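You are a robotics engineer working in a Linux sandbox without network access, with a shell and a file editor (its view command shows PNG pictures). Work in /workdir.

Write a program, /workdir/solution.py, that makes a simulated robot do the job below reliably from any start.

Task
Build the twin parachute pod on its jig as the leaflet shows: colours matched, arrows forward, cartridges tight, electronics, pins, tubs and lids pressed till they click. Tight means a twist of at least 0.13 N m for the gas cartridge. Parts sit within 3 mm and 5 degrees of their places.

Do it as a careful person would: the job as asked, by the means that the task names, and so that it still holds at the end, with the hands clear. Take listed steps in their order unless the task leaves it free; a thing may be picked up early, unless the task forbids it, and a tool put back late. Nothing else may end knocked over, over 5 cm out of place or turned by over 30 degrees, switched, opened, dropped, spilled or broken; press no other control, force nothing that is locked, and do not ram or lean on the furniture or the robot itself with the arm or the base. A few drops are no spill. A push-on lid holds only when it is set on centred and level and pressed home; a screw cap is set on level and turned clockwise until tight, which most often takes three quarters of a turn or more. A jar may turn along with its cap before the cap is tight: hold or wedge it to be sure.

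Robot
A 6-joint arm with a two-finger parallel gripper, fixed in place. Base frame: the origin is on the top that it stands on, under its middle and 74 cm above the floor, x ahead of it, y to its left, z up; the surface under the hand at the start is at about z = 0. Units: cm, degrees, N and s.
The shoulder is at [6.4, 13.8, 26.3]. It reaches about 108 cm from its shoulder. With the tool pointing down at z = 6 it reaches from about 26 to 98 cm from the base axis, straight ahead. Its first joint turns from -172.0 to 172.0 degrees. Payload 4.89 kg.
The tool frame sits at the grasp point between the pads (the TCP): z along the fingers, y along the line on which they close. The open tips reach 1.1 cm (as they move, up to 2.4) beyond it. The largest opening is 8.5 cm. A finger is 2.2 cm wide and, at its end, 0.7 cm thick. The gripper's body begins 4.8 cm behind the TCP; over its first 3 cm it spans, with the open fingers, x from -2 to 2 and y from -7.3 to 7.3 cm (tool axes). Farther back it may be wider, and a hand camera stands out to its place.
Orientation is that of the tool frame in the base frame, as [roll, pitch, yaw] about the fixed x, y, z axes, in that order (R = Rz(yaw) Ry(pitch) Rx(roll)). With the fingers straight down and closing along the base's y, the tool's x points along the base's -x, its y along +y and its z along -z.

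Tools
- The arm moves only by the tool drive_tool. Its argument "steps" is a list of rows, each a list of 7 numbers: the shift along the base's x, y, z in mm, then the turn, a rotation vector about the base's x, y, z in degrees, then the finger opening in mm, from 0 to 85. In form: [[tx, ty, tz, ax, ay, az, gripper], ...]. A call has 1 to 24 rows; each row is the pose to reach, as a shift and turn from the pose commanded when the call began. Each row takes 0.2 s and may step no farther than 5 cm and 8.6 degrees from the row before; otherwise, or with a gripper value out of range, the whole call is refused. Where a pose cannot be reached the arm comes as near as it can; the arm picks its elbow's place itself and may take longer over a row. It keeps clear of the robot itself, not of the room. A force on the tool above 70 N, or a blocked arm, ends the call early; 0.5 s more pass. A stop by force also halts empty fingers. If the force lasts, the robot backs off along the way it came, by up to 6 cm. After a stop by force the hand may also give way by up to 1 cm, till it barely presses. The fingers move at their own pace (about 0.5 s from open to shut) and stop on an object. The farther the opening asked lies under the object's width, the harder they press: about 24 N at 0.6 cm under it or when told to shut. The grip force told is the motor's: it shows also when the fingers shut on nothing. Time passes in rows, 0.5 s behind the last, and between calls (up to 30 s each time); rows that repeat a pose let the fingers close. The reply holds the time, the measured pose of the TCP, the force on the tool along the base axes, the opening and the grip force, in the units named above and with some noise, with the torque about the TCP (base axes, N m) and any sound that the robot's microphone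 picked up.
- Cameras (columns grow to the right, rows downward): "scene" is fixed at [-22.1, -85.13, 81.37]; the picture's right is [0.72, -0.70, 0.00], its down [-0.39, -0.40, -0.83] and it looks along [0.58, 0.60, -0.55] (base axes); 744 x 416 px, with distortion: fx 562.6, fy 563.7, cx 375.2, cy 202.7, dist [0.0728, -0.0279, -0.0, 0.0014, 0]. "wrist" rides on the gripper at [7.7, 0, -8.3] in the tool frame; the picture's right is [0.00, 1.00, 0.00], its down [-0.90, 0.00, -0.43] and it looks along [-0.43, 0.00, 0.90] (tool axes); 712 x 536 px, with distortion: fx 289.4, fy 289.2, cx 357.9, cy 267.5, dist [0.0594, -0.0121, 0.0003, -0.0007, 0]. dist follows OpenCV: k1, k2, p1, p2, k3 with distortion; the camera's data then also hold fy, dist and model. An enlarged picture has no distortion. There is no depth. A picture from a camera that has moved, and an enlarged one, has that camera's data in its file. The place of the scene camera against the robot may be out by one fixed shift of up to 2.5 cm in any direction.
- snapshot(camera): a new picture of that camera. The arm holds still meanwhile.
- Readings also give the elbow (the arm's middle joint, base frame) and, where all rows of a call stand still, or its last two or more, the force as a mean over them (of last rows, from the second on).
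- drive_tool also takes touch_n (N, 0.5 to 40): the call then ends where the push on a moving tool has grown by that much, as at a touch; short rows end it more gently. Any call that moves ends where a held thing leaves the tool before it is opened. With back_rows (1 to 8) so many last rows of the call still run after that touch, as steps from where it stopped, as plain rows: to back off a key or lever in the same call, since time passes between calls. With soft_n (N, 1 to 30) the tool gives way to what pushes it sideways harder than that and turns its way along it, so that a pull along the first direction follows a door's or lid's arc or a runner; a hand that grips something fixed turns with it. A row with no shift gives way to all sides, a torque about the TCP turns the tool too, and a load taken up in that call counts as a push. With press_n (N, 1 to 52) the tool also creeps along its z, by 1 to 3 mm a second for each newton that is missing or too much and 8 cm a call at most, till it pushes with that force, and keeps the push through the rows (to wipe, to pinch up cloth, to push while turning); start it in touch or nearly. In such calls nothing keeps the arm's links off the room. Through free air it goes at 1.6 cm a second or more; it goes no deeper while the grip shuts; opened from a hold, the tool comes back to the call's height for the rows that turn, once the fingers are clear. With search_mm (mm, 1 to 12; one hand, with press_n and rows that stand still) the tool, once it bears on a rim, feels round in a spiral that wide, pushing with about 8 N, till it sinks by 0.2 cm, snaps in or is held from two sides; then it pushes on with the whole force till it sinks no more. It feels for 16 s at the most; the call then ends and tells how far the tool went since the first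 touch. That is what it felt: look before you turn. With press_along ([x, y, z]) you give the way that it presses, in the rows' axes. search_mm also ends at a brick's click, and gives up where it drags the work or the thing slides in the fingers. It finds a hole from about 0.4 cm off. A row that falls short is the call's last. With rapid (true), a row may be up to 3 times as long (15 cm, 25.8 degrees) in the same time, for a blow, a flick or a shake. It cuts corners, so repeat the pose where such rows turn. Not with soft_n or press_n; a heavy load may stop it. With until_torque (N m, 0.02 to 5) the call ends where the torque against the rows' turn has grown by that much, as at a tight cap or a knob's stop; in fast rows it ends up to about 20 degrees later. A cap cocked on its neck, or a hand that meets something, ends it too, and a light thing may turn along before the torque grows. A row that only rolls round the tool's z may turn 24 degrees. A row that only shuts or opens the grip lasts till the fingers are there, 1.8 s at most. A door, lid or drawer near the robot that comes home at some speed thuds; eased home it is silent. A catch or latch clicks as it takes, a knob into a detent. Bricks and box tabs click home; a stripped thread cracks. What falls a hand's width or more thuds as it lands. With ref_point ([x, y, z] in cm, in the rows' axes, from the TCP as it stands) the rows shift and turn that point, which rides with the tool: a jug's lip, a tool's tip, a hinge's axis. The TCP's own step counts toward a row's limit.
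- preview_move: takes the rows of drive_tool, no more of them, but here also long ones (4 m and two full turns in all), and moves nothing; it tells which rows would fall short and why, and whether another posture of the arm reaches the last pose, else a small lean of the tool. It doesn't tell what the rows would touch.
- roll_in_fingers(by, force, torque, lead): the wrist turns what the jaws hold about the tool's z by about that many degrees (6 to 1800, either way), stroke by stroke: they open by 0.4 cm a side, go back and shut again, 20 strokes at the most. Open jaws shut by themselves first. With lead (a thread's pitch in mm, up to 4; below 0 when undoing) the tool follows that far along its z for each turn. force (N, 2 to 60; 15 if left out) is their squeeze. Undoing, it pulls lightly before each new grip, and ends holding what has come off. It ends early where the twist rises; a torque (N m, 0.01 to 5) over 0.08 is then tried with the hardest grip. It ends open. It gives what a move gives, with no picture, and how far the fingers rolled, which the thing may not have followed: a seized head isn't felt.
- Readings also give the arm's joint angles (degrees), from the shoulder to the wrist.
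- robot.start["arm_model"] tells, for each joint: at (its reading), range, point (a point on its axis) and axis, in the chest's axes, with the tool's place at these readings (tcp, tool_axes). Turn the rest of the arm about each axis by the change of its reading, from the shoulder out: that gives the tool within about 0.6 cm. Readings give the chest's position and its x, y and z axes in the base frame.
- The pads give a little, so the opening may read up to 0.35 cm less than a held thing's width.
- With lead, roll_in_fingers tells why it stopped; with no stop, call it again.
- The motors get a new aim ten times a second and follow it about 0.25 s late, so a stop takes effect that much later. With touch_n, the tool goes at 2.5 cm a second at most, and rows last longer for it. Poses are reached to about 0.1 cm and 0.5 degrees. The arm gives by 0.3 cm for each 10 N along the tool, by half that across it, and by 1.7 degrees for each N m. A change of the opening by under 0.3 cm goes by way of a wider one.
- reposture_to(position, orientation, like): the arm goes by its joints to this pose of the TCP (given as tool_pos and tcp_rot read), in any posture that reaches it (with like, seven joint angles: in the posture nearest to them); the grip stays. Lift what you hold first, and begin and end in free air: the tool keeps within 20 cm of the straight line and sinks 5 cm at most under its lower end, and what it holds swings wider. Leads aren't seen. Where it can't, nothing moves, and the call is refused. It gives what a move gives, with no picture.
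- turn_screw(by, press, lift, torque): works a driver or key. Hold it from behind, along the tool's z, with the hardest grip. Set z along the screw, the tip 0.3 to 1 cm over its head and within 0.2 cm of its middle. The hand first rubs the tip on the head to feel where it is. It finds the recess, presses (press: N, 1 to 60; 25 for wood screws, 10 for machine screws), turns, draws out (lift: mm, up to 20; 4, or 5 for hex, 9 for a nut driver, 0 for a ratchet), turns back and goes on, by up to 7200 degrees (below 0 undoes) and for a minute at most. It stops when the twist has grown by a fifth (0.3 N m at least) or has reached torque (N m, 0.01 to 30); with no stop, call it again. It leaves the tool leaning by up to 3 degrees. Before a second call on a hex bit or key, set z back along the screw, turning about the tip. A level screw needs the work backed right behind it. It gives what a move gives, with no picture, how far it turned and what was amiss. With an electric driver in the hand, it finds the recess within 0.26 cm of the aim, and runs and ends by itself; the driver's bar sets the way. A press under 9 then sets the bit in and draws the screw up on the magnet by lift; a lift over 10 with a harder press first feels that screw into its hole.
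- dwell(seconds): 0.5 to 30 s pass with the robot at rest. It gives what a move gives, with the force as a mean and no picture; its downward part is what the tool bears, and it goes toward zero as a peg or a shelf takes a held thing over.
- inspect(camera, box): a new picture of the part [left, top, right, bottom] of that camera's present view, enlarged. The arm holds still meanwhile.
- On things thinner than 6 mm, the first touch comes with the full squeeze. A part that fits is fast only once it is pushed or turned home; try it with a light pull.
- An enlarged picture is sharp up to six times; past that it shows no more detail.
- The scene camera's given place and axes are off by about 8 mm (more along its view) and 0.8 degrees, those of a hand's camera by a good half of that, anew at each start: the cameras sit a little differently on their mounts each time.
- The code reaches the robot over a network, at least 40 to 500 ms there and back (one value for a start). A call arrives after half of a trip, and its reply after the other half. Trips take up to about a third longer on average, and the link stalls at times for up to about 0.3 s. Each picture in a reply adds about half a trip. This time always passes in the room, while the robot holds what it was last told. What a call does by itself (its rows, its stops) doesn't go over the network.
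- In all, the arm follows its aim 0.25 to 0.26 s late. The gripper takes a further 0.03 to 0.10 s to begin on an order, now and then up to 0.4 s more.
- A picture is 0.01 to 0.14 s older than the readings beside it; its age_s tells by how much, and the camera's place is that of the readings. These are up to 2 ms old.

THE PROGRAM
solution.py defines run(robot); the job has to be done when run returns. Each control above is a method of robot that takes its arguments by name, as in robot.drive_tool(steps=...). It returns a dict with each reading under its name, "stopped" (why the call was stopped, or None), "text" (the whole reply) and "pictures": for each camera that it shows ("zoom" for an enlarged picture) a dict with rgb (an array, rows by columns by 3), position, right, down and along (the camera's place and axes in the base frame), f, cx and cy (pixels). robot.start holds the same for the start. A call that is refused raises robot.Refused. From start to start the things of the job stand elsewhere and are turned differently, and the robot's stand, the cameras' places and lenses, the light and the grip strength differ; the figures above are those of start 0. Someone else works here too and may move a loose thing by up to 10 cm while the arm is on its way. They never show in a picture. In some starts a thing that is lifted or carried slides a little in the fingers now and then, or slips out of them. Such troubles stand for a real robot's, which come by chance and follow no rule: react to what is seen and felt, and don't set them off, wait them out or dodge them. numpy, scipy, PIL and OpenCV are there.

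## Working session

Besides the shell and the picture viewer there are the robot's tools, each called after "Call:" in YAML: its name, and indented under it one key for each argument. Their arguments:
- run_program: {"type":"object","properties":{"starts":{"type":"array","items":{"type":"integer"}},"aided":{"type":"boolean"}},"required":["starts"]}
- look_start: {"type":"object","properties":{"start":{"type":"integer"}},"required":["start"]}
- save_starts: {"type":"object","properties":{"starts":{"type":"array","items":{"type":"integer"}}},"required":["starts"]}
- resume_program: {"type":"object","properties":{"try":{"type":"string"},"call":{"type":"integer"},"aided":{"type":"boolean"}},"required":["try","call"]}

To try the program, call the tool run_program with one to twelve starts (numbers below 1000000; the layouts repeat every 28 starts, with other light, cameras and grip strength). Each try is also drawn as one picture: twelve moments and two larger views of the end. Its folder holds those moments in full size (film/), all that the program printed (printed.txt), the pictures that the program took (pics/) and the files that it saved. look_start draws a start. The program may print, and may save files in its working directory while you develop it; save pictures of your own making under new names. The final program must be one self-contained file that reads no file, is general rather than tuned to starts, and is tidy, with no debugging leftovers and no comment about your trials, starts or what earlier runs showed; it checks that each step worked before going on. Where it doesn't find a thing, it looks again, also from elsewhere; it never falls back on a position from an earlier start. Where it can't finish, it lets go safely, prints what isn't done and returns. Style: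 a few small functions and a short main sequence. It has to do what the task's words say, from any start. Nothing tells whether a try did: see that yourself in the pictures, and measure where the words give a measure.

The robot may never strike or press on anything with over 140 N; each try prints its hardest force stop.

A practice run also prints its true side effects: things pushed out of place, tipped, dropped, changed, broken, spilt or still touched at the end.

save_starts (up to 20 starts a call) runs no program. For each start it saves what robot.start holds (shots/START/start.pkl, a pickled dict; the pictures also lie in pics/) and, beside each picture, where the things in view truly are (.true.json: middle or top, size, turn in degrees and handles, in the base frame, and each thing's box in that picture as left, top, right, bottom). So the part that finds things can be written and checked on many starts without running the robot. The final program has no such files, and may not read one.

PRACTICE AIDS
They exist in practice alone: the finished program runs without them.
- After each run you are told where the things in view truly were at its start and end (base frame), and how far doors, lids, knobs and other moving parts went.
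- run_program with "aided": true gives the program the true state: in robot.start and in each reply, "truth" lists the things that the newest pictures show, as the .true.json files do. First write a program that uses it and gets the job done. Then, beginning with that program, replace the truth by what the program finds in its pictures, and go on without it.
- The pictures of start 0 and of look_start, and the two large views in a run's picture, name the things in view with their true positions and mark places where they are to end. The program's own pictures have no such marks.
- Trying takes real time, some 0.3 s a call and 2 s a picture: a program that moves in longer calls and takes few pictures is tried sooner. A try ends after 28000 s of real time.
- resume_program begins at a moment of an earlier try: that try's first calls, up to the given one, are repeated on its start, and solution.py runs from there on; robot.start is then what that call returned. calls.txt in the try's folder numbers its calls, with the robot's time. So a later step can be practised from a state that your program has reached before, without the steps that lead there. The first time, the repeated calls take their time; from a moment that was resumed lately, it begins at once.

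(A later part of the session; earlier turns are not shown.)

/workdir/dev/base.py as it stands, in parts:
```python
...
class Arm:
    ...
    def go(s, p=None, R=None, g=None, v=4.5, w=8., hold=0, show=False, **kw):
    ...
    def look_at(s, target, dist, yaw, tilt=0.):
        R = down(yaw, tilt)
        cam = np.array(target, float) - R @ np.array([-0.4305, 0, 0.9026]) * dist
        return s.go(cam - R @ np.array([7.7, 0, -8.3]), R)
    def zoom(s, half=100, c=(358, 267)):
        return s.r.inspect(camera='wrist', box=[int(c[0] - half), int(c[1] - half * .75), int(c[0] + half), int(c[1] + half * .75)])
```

View /workdir/out/leaf.png

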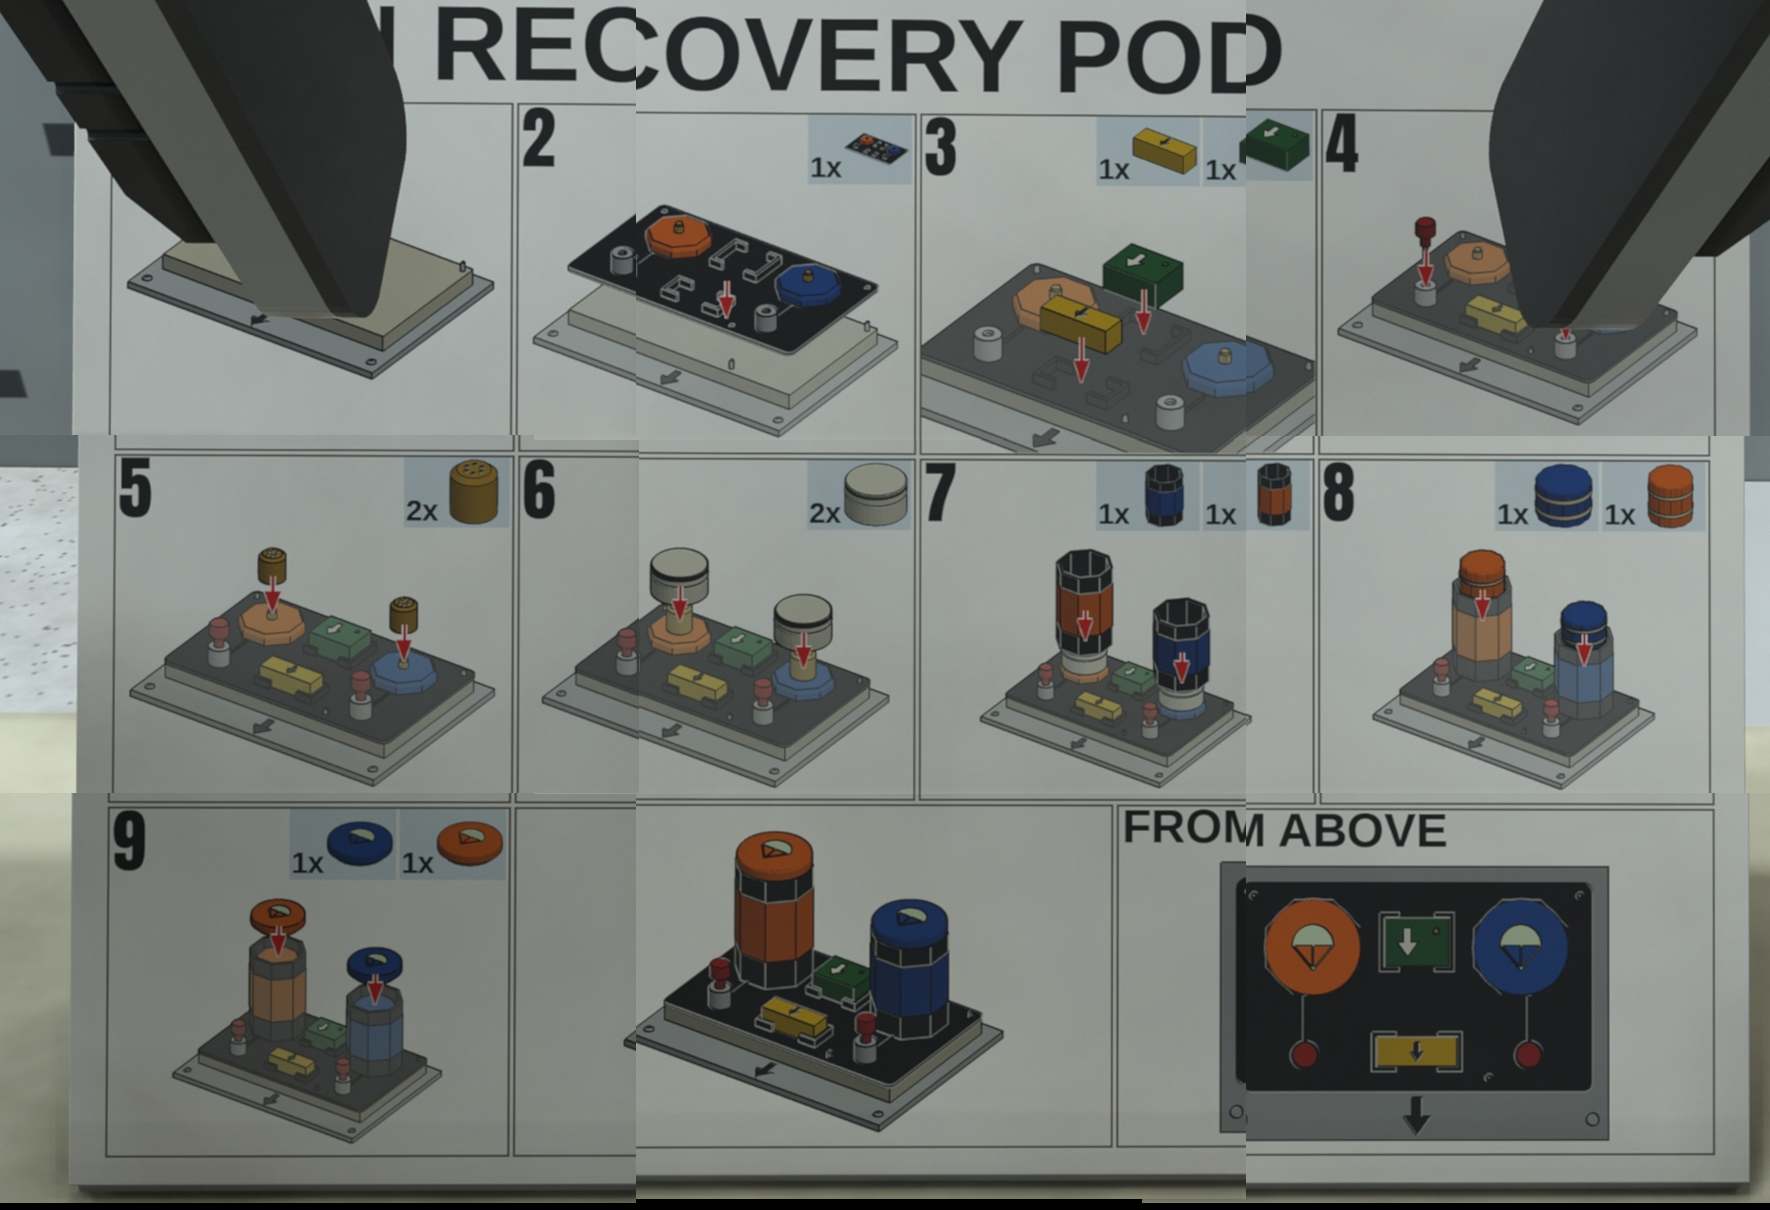

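```bash
cd /workdir && grep -A17 "== 10 " out/survey.txt; cat dev/base.py > solution.py; cat >> solution.py <<'E'
def run(robot):
    a=Arm(robot)
    T=robot.start['truth']
    out=[]
    def shot(name,half=None):
        r=robot.snapshot(camera='wrist') if half is None else a.zoom(half)
        out.append((name,list(r['pictures'].values())[0],a.last['tool_pos'],a.last['tcp_rot']))
    a.look_at([52,22,2],30,0,0); shot('jig'); 
    a.look_at([52,22,2],30,0,25.5); shot('jig',150)
    a.look_at([52,22,2],30,90,0); shot('jig',150)
    a.look_at([26,26,2],28,90,0); shot('plate',130)
    a.look_at([26,26,2],28,90,25.5); shot('plate',130)
    seen=set()
    for o in sorted(T,key=lambda o:o['centre'][0]):
        if o['name'] in seen or o['name'] in('leaflet','carrier plate','mug'): continue
        seen.add(o['name'])
        a.look_at(o['centre'],30,0,0); shot(o['name'],70 if 'tub' in o['name'] else 45)
    pickle.dump(out,open('views.pkl','wb'))
E
```

```text
== 10 [46.61, 6.78, 27.72] [180.0, 0.0, 180.0] cam [110.6    0.51  91.24] (416, 744, 3) 410 wrist (536, 712, 3) 289.4 [-7.74 -0.06  8.25] [ 4.306e-01 -3.000e-04 -9.026e-01] [-0.01, -0.02, 26.3] radial radial
    blue lid [85.2, 2.4, 0.8] [6.0, 6.0, 1.6] 27.0 0 [0.0, 1.7] 
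    blue packed parachute [85.5, 43.3, 1.9] [4.8, 4.8, 3.8] 9.0 0 [0.0, 3.8] 
    blue tub [82.6, 51.6, 4.2] [5.8, 5.8, 8.4] 26.0 0 [0.0, 8.4] 
    carrier plate [26.0, 26.0, 2.9] [22.0, 13.0, 2.1] 0.0 0 [1.8, 3.9] 
    gas cartridge [68.6, 44.0, 1.2] [2.2, 2.2, 2.4] 119.0 0 [0.0, 2.4] 
    gas cartridge [59.6, 14.0, 1.2] [2.2, 2.2, 2.4] -67.0 0 [0.0, 2.4] 
    green trigger unit [49.8, 19.0, 1.0] [4.0, 3.0, 1.9] 74.0 0 [0.0, 1.9] 
    orange lid [73.9, 13.3, 0.8] [6.0, 6.0, 1.6] -51.0 0 [0.0, 1.7] 
    orange packed parachute [55.5, 47.0, 2.7] [4.8, 4.8, 5.4] -28.0 0 [0.0, 5.4] 
    orange tub [94.2, 36.4, 5.0] [5.8, 5.8, 10.0] -173.0 0 [0.0, 10.0] 
    red safety pin [40.3, 42.0, 1.8] [1.6, 1.6, 3.6] 177.0 0 [0.0, 3.6] 
    red safety pin [49.3, 46.7, 1.8] [1.6, 1.6, 3.6] 39.0 0 [0.0, 3.6] 
    white piston [102.0, 29.3, 1.4] [5.0, 5.0, 2.8] 10.0 0 [0.0, 2.8] 
    white piston [86.6, 15.9, 1.4] [5.0, 5.0, 2.8] 138.0 0 [0.0, 2.8] 
    yellow backup battery [49.0, 9.3, 0.9] [5.0, 1.8, 1.7] 56.0 0 [0.0, 1.7] 
== 11 [37.51, -25.15, 35.15] [-180.0, 0.0, -180.0] cam [-23.34 -21.33  91.92] (416, 744, 3) 422 wrist (536, 712, 3) 289.4 [-7.7   0.09  8.28] [ 0.4302 -0.0015 -0.9027] [-0.01, -0.0, 26.3] radial radial
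    blue lid [24.2, -74.8, 0.8] [6.0, 6.0, 1.6] 46.0 0 [0.0, 1.7] 
```

Call:
run_program:
  starts: [10]
  aided: true

```text
start 10: the program ran to its end; ended at 52 s after 32 calls; force stops 0; side effects: none; picture: runs/005_start10/film.png
truly, at the start (base frame, cm): carrier plate middle [26.0, 26.0, 2.9], turned 0.0 degrees; white piston middle [102.0, 29.3, 1.4], turned 10.0 degrees; orange packed parachute middle [55.5, 47.0, 2.7], turned -28.0 degrees; white piston middle [86.6, 15.9, 1.4], turned 138.0 degrees; blue packed parachute middle [85.5, 43.3, 1.9], turned 9.0 degrees; green trigger unit middle [49.8, 19.0, 1.0], turned 74.0 degrees; yellow backup battery middle [49.0, 9.3, 0.9], turned 56.0 degrees; gas cartridge middle [68.6, 44.0, 1.2], turned 119.0 degrees; gas cartridge middle [59.6, 14.0, 1.2], turned -67.0 degrees; orange tub middle [94.2, 36.4, 5.0], turned -173.0 degrees; blue tub middle [82.6, 51.6, 4.2], turned 26.0 degrees; orange lid middle [73.9, 13.3, 0.8], turned -51.0 degrees; blue lid middle [85.2, 2.4, 0.8], turned 27.0 degrees; red safety pin middle [40.3, 42.0, 1.8], turned 177.0 degrees; red safety pin middle [49.3, 46.7, 1.8], turned 39.0 degrees
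truly, at the end (base frame, cm): carrier plate middle [26.0, 26.0, 2.9], turned 0.0 degrees; white piston middle [102.0, 29.3, 1.4], turned 10.0 degrees; white piston middle [86.6, 15.9, 1.4], turned 138.0 degrees; blue packed parachute middle [85.5, 43.3, 1.9], turned 9.0 degrees; green trigger unit middle [49.8, 19.0, 1.0], turned 74.0 degrees; yellow backup battery middle [49.0, 9.3, 0.9], turned 56.0 degrees; gas cartridge middle [68.6, 44.0, 1.2], turned 119.0 degrees; gas cartridge middle [59.6, 14.0, 1.2], turned -67.0 degrees; orange tub middle [94.2, 36.4, 5.0], turned -173.0 degrees; blue tub middle [82.6, 51.6, 4.2], turned 26.0 degrees; orange lid middle [73.9, 13.3, 0.8], turned -51.0 degrees; blue lid middle [85.2, 2.4, 0.8], turned 27.0 degrees; hank of rope middle [100.0, 66.0, 4.4], turned 4.0 degrees
```

```bash
cd /workdir && cat runs/005_start10/printed.txt | cut -c1-400; cat > dev/mont.py <<'E'
import cv2,sys,numpy as np,pickle
def mont(ims,cols=3,size=(600,450),out='out/m.png',labels=None):
    g=[]
    for i,im in enumerate(ims):
        k=min(size[0]/im.shape[1],size[1]/im.shape[0])
        im=cv2.resize(im,None,fx=k,fy=k,interpolation=cv2.INTER_AREA if k<1 else cv2.INTER_LINEAR)[:size[1],:size[0]]
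        if im.ndim==2: im=cv2.cvtColor(im,cv2.COLOR_GRAY2BGR)
        c=np.zeros((size[1],size[0],3),np.uint8);c[:im.shape[0],:im.shape[1]]=im
        if labels: cv2.putText(c,str(labels[i]),(5,18),0,.55,(0,255,255),1,cv2.LINE_AA)
        g.append(c)
    while len(g)%cols: g.append(g[0]*0)
    cv2.imwrite(out,np.vstack([np.hstack(g[i:i+cols]) for i in range(0,len(g),cols)]))
if __name__=='__main__':
    cols=int(sys.argv[1]);w=int(sys.argv[2])
    mont([cv2.imread(f) for f in sys.argv[3:]],cols,(w,w*3//4),labels=[f.split('/')[-1] for f in sys.argv[3:]])
E
python3 -c "
import sys;sys.path.insert(0,'dev')
from mont import *
V=pickle.load(open('runs/005_start10/views.pkl','rb'))
mont([v[1]['rgb'][...,::-1] for v in V[:5]],3,(600,450),'out/a.png')
mont([v[1]['rgb'][...,::-1] for v in V[5:]],4,(440,330),'out/b.png')
"
```

```text
(no output)
```

View /workdir/out/a.png

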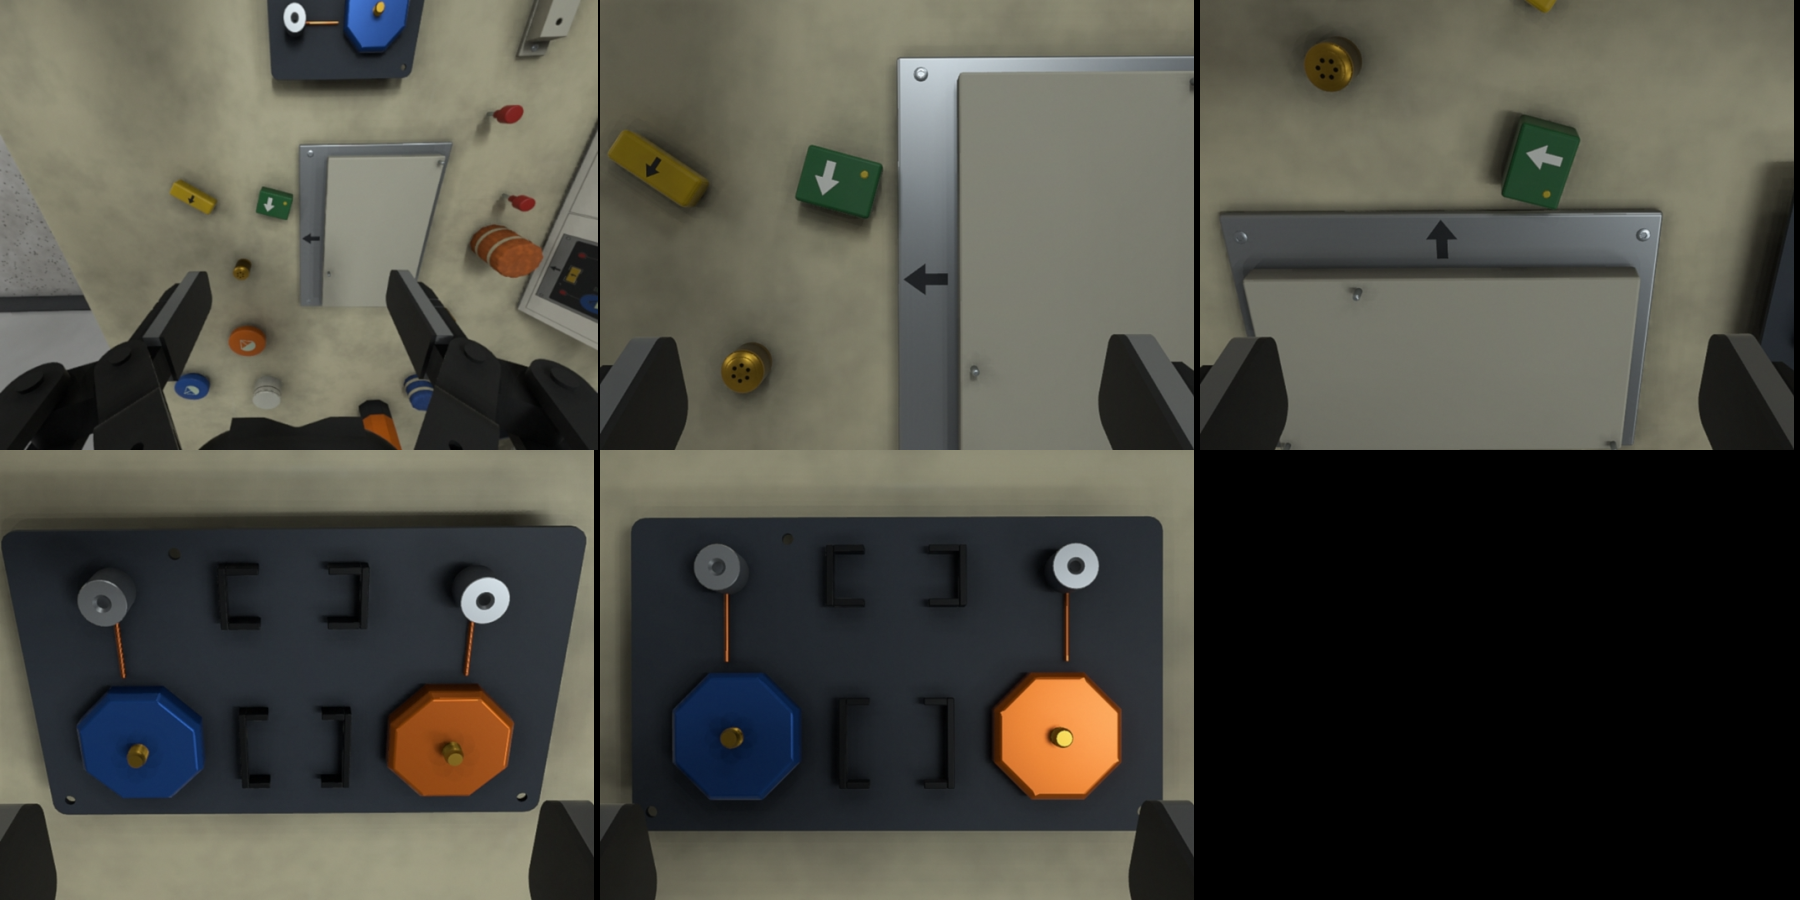

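View /workdir/out/b.png

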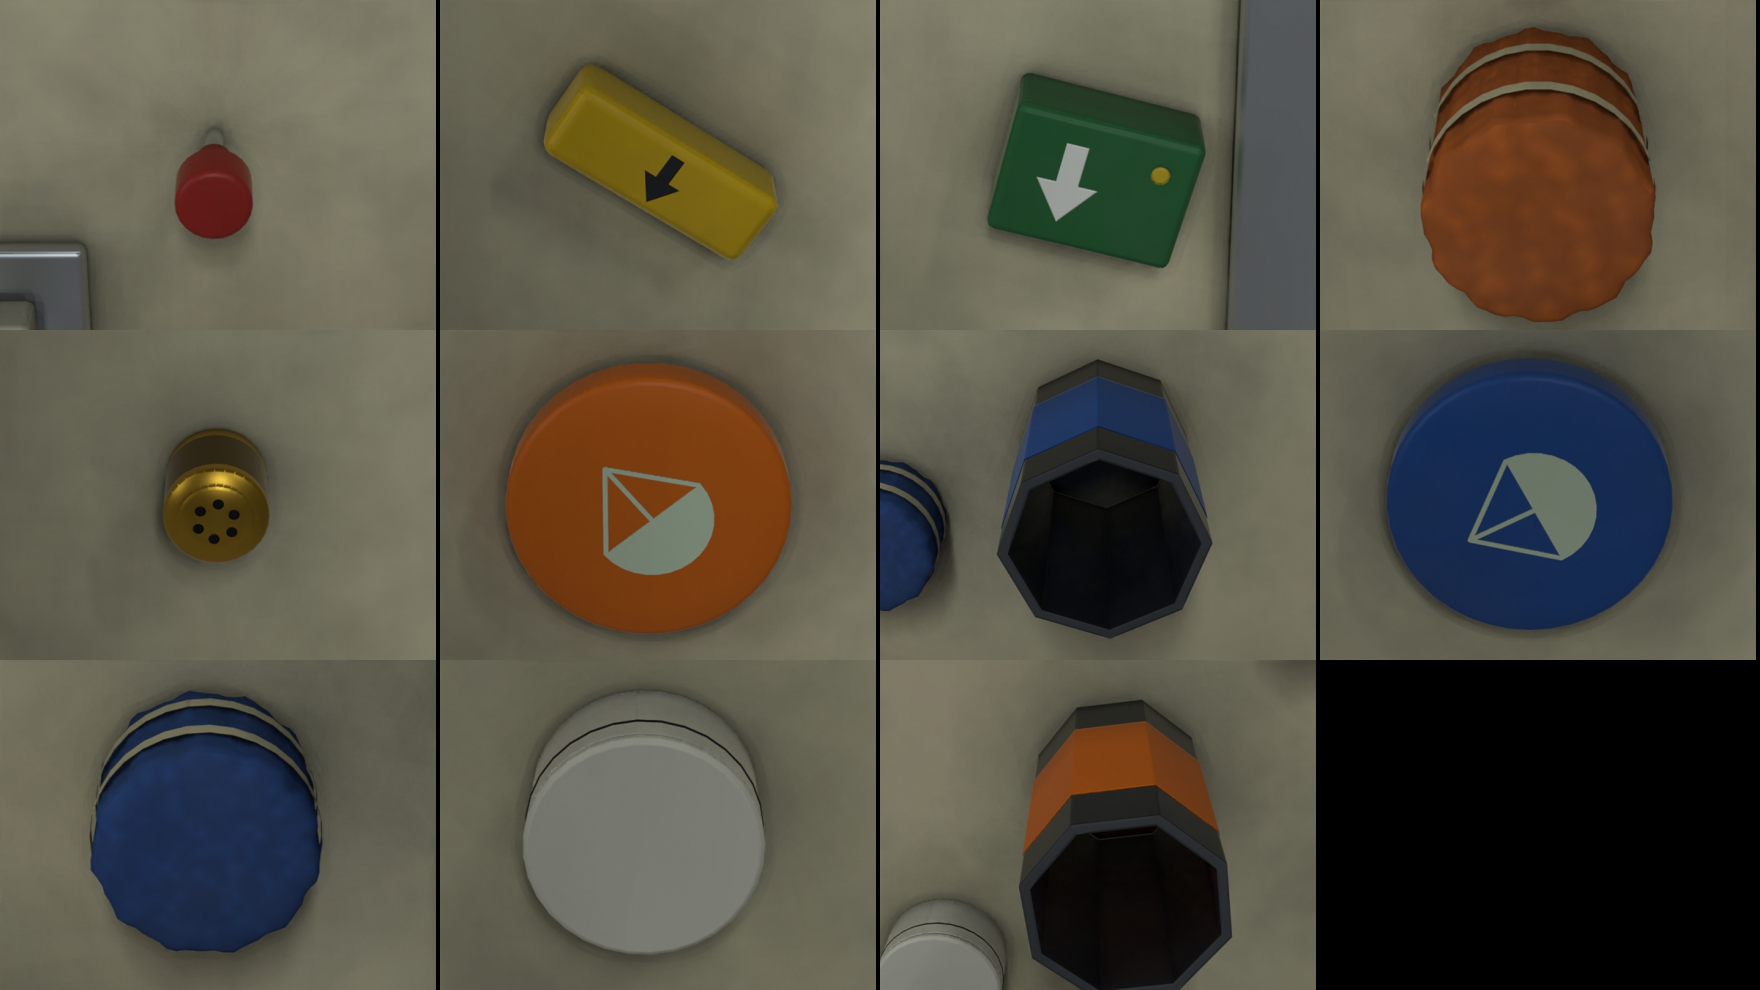

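```bash
cd /workdir && cat dev/base.py > solution.py; cat >> solution.py <<'E'
def run(robot):
    a=Arm(robot)
    T=robot.start['truth']
    out=[]
    def shot(name,half=None,c=(358,267)):
        r=robot.snapshot(camera='wrist') if half is None else a.zoom(half,c)
        out.append((name,list(r['pictures'].values())[0],a.last['tool_pos'],a.last['tcp_rot'],a.last['joint angles'],a.p.copy(),a.R.copy()))
    def px(P):
        cam=a.p+a.R@np.array([7.7,0,-8.3]); d=a.R.T@(np.array(P)-cam)
        z=d@[-0.4305,0,.9026]
        return (358+289.4*d[1]/z,267.5+289.4*(d@[-.9026,0,-.4305])/z)
    def look(*k):
        a.look_at(*k); a.go(hold=1)
    J=[56,30,2]
    for yaw,tilt,d in [(-90,0,30),(0,0,30),(0,25.5,30),(160,10,30),(90,25.5,26),(90,0,26),(90,-35,26)]:
        look(J,d,yaw,tilt); shot('jig',170)
        if tilt==0: shot('jigfull')
    shot('peg',55,px([61,26,3]))
    P=[26,26,2.5]
    for yaw,tilt,d in [(90,0,26),(90,-40,22),(160,-20,26),(90,25.5,26),(0,25.5,30),(-90,0,26)]:
        look(P,d,yaw,tilt); shot('plate',160)
        if tilt<0:
            shot('pl',60,px([32.5,26,3])); shot('pl',60,px([26,26,3]))
    look([60,20,2],30,0,0)
    for name,c,yaw,d,h in [('pin',[40.3,42,1.8],90,24,45),('trigger',[49.8,19,1],130,24,55),('battery',[49,9.3,1],130,24,55),('cart',[59.6,14,1.2],90,24,45),('lid',[73.9,13.3,.8],60,24,60),('piston',[86.6,15.9,1.4],40,24,60),('chute',[85.5,43.3,1.9],40,26,60),('tub',[94.2,36.4,5],20,26,100)]:
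        a.go(a.p+[0,0,3])
        look(c,d,yaw,-45); shot(name,h)
    look([70,10,0],40,0,0)
    for g in (85,60,40,20,0):
        a.go(g=g,hold=3); shot('grip%d'%g); print(a.last['gripper_width'])
    pickle.dump(out,open('views.pkl','wb'))
E
```

```text
(no output)
```

Call:
run_program:
  starts: [10]
  aided: true

```text
start 10: the program ran to its end; ended at 130 s after 93 calls; force stops 0; side effects: none; picture: runs/006_start10/film.png
truly, at the start (base frame, cm): carrier plate middle [26.0, 26.0, 2.9], turned 0.0 degrees; white piston middle [102.0, 29.3, 1.4], turned 10.0 degrees; orange packed parachute middle [55.5, 47.0, 2.7], turned -28.0 degrees; white piston middle [86.6, 15.9, 1.4], turned 138.0 degrees; blue packed parachute middle [85.5, 43.3, 1.9], turned 9.0 degrees; green trigger unit middle [49.8, 19.0, 1.0], turned 74.0 degrees; yellow backup battery middle [49.0, 9.3, 0.9], turned 56.0 degrees; gas cartridge middle [68.6, 44.0, 1.2], turned 119.0 degrees; gas cartridge middle [59.6, 14.0, 1.2], turned -67.0 degrees; orange tub middle [94.2, 36.4, 5.0], turned -173.0 degrees; blue tub middle [82.6, 51.6, 4.2], turned 26.0 degrees; orange lid middle [73.9, 13.3, 0.8], turned -51.0 degrees; blue lid middle [85.2, 2.4, 0.8], turned 27.0 degrees; red safety pin middle [40.3, 42.0, 1.8], turned 177.0 degrees; red safety pin middle [49.3, 46.7, 1.8], turned 39.0 degrees
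truly, at the end (base frame, cm): carrier plate middle [26.0, 26.0, 2.9], turned 0.0 degrees; white piston middle [102.0, 29.3, 1.4], turned 10.0 degrees; orange packed parachute middle [55.5, 47.0, 2.7], turned -28.0 degrees; white piston middle [86.6, 15.9, 1.4], turned 138.0 degrees; blue packed parachute middle [85.5, 43.3, 1.9], turned 9.0 degrees; green trigger unit middle [49.8, 19.0, 1.0], turned 74.0 degrees; yellow backup battery middle [49.0, 9.3, 0.9], turned 56.0 degrees; gas cartridge middle [68.6, 44.0, 1.2], turned 119.0 degrees; gas cartridge middle [59.6, 14.0, 1.2], turned -67.0 degrees; orange tub middle [94.2, 36.4, 5.0], turned -173.0 degrees; blue tub middle [82.6, 51.6, 4.2], turned 26.0 degrees; orange lid middle [73.9, 13.3, 0.8], turned -51.0 degrees; blue lid middle [85.2, 2.4, 0.8], turned 27.0 degrees; red safety pin middle [40.3, 42.0, 1.8], turned 177.0 degrees; red safety pin middle [49.3, 46.7, 1.8], turned 39.0 degrees
8.53
6.02
3.99
2.02
0.0
```

```bash
cd /workdir; R=$(ls -d runs/* | tail -1); echo $R; cat $R/printed.txt | cut -c1-400; python3 -c "
import sys;sys.path.insert(0,'dev')
from mont import *
V=pickle.load(open('$R/views.pkl','rb'))
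print([(i,v[0]) for i,v in enumerate(V)])
S=[v for v in V if v[0] in ('peg','pl','pin','trigger','battery','cart','lid','piston','chute','tub')]
del S[3]
mont([v[1]['rgb'][::-1,::-1,::-1].copy() for v in S],4,(480,360),'out/a.png')
"
```

```text
runs/006_start10
8.53
6.02
3.99
2.02
0.0
[(0, 'jig'), (1, 'jigfull'), (2, 'jig'), (3, 'jigfull'), (4, 'jig'), (5, 'jig'), (6, 'jig'), (7, 'jig'), (8, 'jigfull'), (9, 'jig'), (10, 'peg'), (11, 'plate'), (12, 'plate'), (13, 'pl'), (14, 'pl'), (15, 'plate'), (16, 'pl'), (17, 'pl'), (18, 'plate'), (19, 'plate'), (20, 'plate'), (21, 'pin'), (22, 'trigger'), (23, 'battery'), (24, 'cart'), (25, 'lid'), (26, 'piston'), (27, 'chute'), (28, 'tub'), (29, 'grip85'), (30, 'grip60'), (31, 'grip40'), (32, 'grip20'), (33, 'grip0')]
```

View /workdir/out/a.png

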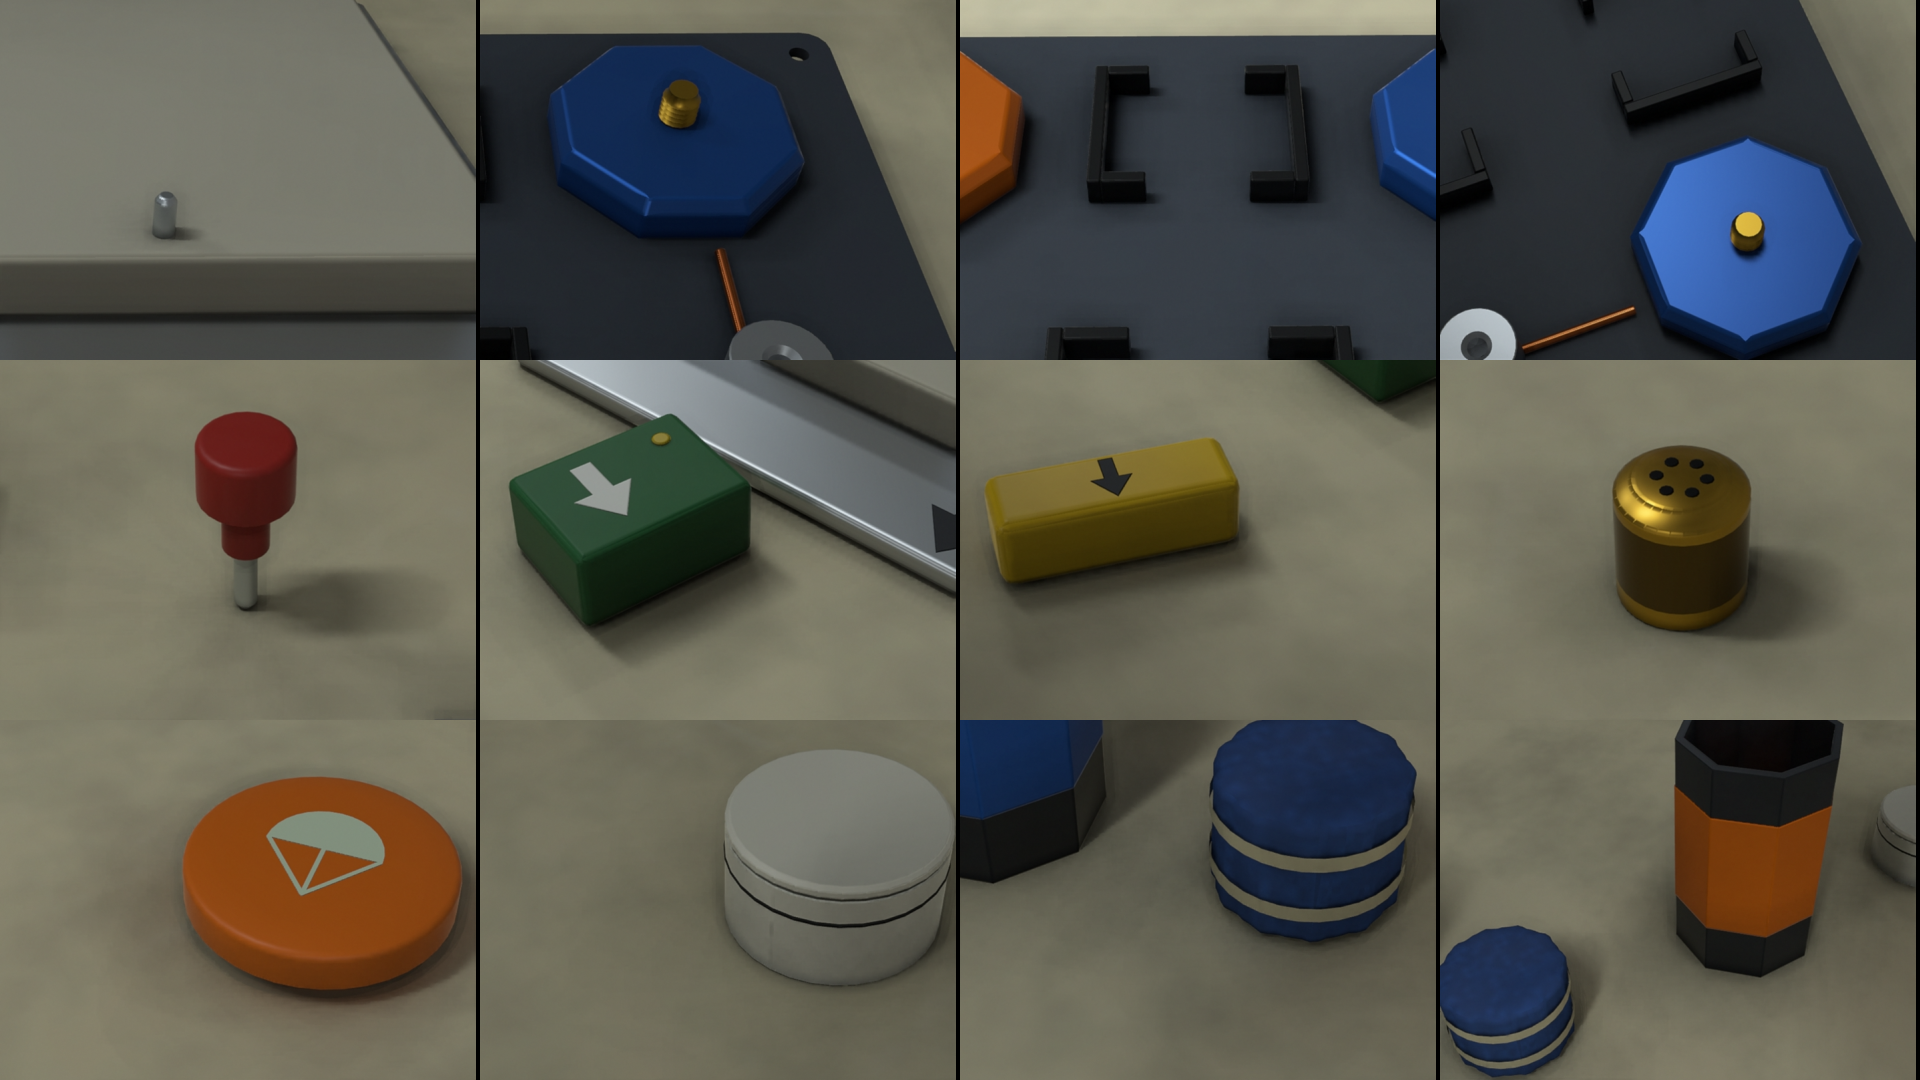

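```bash
cd /workdir && cat > dev/t1.py <<'E'
import pickle,numpy as np
from scipy.spatial.transform import Rotation as Rot
np.set_printoptions(precision=3,suppress=True,linewidth=200)
V=pickle.load(open('runs/006_start10/views.pkl','rb'))
for n,p,tp,tr,j,cp,cR in V:
    R=Rot.from_euler('xyz',tr,degrees=True).as_matrix()
    C=np.c_[p['right'],p['down'],p['along']]
    print(n,np.array(tp)-cp,Rot.from_matrix(R@cR.T).as_rotvec(degrees=True),'|',R.T@(p['position']-tp),Rot.from_matrix(R.T@C).as_euler('ZXY',degrees=True),p['f'],p['cx'],p['cy'],p['rgb'].shape[0])
for s in range(8):
    w=pickle.load(open(f'shots/{s}/start.pkl','rb'))['pictures']['wrist'];print(w['f'],w['fy'],w['cx'],w['cy'],w['dist'])
E
python3 dev/t1.py
```

```text
jig [-0.15   0.015 -0.038] [ 0.  -0.2  0.1] | [ 7.62  -0.048 -8.27 ] [ 89.958 -25.512   0.015] 617.1 355.3 271.6 539
jigfull [-0.15   0.015 -0.038] [ 0.  -0.2  0.1] | [ 7.62  -0.048 -8.27 ] [ 89.958 -25.512   0.012] 289.4 357.9 267.5 536
jig [-0.035  0.08  -0.048] [ 0.1 -0.3  0. ] | [ 7.727 -0.086 -8.281] [ 90.033 -25.473  -0.035] 617.1 355.3 271.6 539
jigfull [-0.035  0.08  -0.048] [ 0.1 -0.3  0. ] | [ 7.727 -0.086 -8.281] [ 90.03  -25.473  -0.036] 289.4 357.9 267.5 536
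jig [ 0.053  0.14  -0.064] [-0.181 -0.2    0.086] | [ 7.726 -0.079 -8.249] [ 89.949 -25.481  -0.019] 617.1 355.3 271.6 539
jig [ 0.008  0.011 -0.038] [-0.093  0.034 -0.117] | [ 7.668  0.099 -8.294] [ 89.99  -25.414   0.008] 617.1 355.3 271.6 539
jig [-0.01  -0.017  0.006] [-0.2 -0.   0.1] | [ 7.716  0.056 -8.239] [ 90.041 -25.448   0.006] 617.1 355.3 271.6 539
jig [0.06  0.083 0.012] [-0.1 -0.1  0.1] | [ 7.764  0.069 -8.287] [ 89.999 -25.525  -0.032] 617.1 355.3 271.6 539
jigfull [0.06  0.083 0.012] [-0.1 -0.1  0.1] | [ 7.764  0.059 -8.287] [ 89.997 -25.522  -0.035] 289.4 357.9 267.5 536
jig [-0.09   0.061  0.049] [-0.2 -0.   0.2] | [ 7.758  0.049 -8.339] [ 90.009 -25.481   0.036] 617.1 355.3 271.6 539
peg [-0.09   0.061  0.049] [-0.2 -0.   0.2] | [ 7.758  0.049 -8.339] [ 90.009 -25.481   0.036] 1881.3 780.1 366.6 539
plate [ 0.18  -0.027 -0.078] [ 0.2 -0.1 -0.1] | [ 7.751  0.062 -8.277] [ 90.016 -25.471   0.018] 654.6 355.3 270.5 539
plate [0.07  3.005 4.415] [-23.7    -0.109   0.051] | [ 7.783  0.063 -8.267] [ 90.018 -25.506   0.014] 654.6 355.3 270.5 539
pl [0.07  3.005 4.415] [-23.7    -0.109   0.051] | [ 7.783  0.063 -8.267] [ 90.021 -25.506   0.015] 1735.8 870.4 236.4 539
pl [0.07  3.005 4.415] [-23.7    -0.109   0.051] | [ 7.783  0.063 -8.267] [ 90.018 -25.506   0.014] 1721.5 355.2 236.8 539
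plate [0.021 3.217 4.362] [ -8.11  -22.163  -0.197] | [ 7.652  0.11  -8.306] [ 89.978 -25.454  -0.011] 654.6 355.3 270.5 539
pl [0.021 3.217 4.362] [ -8.11  -22.163  -0.197] | [ 7.652  0.11  -8.306] [ 89.978 -25.453  -0.008] 1725.9 538.4 586.7 539
pl [0.021 3.217 4.362] [ -8.11  -22.163  -0.197] | [ 7.652  0.11  -8.306] [ 89.978 -25.453  -0.008] 1721.5 355.2 248.6 539
plate [0.03  3.113 4.436] [-23.8    -0.178  -0.112] | [ 7.701  0.023 -8.207] [ 89.992 -25.509  -0.013] 654.6 355.3 270.5 539
plate [0.033 3.11  4.456] [-0.08  23.6    0.061] | [ 7.667 -0.044 -8.255] [ 89.991 -25.473   0.013] 654.6 355.3 270.5 539
plate [-0.01   3.037  4.432] [23.6    0.078 -0.078] | [ 7.626 -0.071 -8.312] [ 90.032 -25.502   0.083] 654.6 355.3 270.5 539
pin [-0.05   3.14   4.322] [-23.5    -0.168  -0.11 ] | [ 7.776  0.061 -8.308] [ 89.994 -25.538  -0.001] 2291.8 355.0 277.2 539
trigger [-0.22   3.074  4.512] [-18.065 -15.186   0.099] | [ 7.682  0.064 -8.305] [ 90.018 -25.456  -0.06 ] 1876.3 355.2 275.8 539
battery [-0.07   2.974  4.452] [-18.065 -15.186   0.099] | [ 7.741  0.095 -8.297] [ 89.993 -25.455  -0.041] 1876.3 355.2 275.8 539
cart [-0.04   3.21   4.412] [-23.5    -0.125   0.142] | [ 7.767  0.051 -8.304] [ 89.952 -25.502  -0.048] 2291.8 355.0 277.2 539
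lid [-0.095  3.325  4.392] [-20.508  11.478   0.13 ] | [ 7.749 -0.001 -8.319] [ 89.939 -25.45    0.024] 1721.5 355.2 272.3 539
piston [-0.056  3.21   4.442] [-15.072  17.768   0.142] | [ 7.786 -0.028 -8.297] [ 89.99  -25.516   0.034] 1721.5 355.2 272.3 539
chute [-0.242  3.172  4.375] [-15.121  17.989   0.099] | [ 7.781 -0.01  -8.342] [ 89.921 -25.504  -0.051] 1721.5 355.2 272.3 539
tub [-0.191  3.033  4.385] [-8.174 22.033  0.241] | [ 7.773 -0.05  -8.318] [ 90.028 -25.534  -0.01 ] 1037.3 355.3 271.1 539
grip85 [0.07  3.28  4.506] [-0.  23.5 -0. ] | [ 7.735 -0.07  -8.261] [ 90.021 -25.517  -0.037] 289.4 357.9 267.5 536
grip60 [0.07  3.28  4.506] [-0.  23.5 -0. ] | [ 7.735 -0.07  -8.261] [ 90.021 -25.517  -0.037] 289.4 357.9 267.5 536
grip40 [0.07  3.29  4.506] [-0.  23.5 -0. ] | [ 7.735 -0.08  -8.261] [ 90.021 -25.517  -0.037] 289.4 357.9 267.5 536
grip20 [0.07  3.29  4.506] [-0.  23.5 -0. ] | [ 7.735 -0.08  -8.261] [ 90.021 -25.517  -0.037] 289.4 357.9 267.5 536
grip0 [0.07  3.29  4.506] [-0.  23.5 -0. ] | [ 7.735 -0.08  -8.261] [ 90.021 -25.517  -0.037] 289.4 357.9 267.5 536
289.4 289.2 357.9 267.5 [ 0.059 -0.012  0.    -0.001  0.   ]
289.4 289.2 357.9 267.5 [ 0.059 -0.012  0.    -0.001  0.   ]
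289.4 289.2 357.9 267.5 [ 0.059 -0.012  0.    -0.001  0.   ]
289.4 289.2 357.9 267.5 [ 0.059 -0.012  0.    -0.001  0.   ]
289.4 289.2 357.9 267.5 [ 0.059 -0.012  0.    -0.001  0.   ]
289.4 289.2 357.9 267.5 [ 0.059 -0.012  0.    -0.001  0.   ]
289.4 289.2 357.9 267.5 [ 0.059 -0.012  0.    -0.001  0.   ]
289.4 289.2 357.9 267.5 [ 0.059 -0.012  0.    -0.001  0.   ]
```

```bash
cd /workdir && cat > dev/ortho.py <<'E'
import pickle,numpy as np,cv2,sys
sys.path.insert(0,'dev')
from mont import mont
def proj(p,P):
    d=P-p['position']; z=d@p['along']
    return np.stack([p['cx']+p['f']*(d@p['right'])/z,p['cy']+p['f']*(d@p['down'])/z],-1)
def ortho(p,c,z,w,h,k=30):
    xs=c[0]+(np.arange(int(w*k))/k-w/2); ys=c[1]-(np.arange(int(h*k))/k-h/2)
    X,Y=np.meshgrid(xs,ys); uv=proj(p,np.stack([X,Y,X*0+z],-1)).astype(np.float32)
    im=cv2.remap(p['rgb'][...,::-1].copy(),uv[...,0],uv[...,1],cv2.INTER_LINEAR)
    im=(255*(im/255.)**.65).astype(np.uint8)
    for i in range(w):
        for j in range(h):
            im[j*k,i*k]=(0,255,255)
        cv2.putText(im,'%g'%(c[0]-w/2+i),(i*k-6,10),0,.33,(0,0,255))
    for j in range(h): cv2.putText(im,'%g'%(c[1]+h/2-j),(0,j*k+3),0,.33,(0,0,255))
    return im
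if __name__=='__main__':
    V=pickle.load(open('runs/006_start10/views.pkl','rb'))
    a=[ortho(V[6][1],(56,30),2.2,30,22),ortho(V[0][1],(56,30),2.2,30,22)]
    b=[ortho(V[11][1],(26,26),2.1,30,16),ortho(V[20][1],(26,26),2.1,30,16)]
    cv2.imwrite('out/a.png',np.vstack([np.hstack(a),np.hstack(b)]))
E
python3 dev/ortho.py
```

```text
(no output)
```

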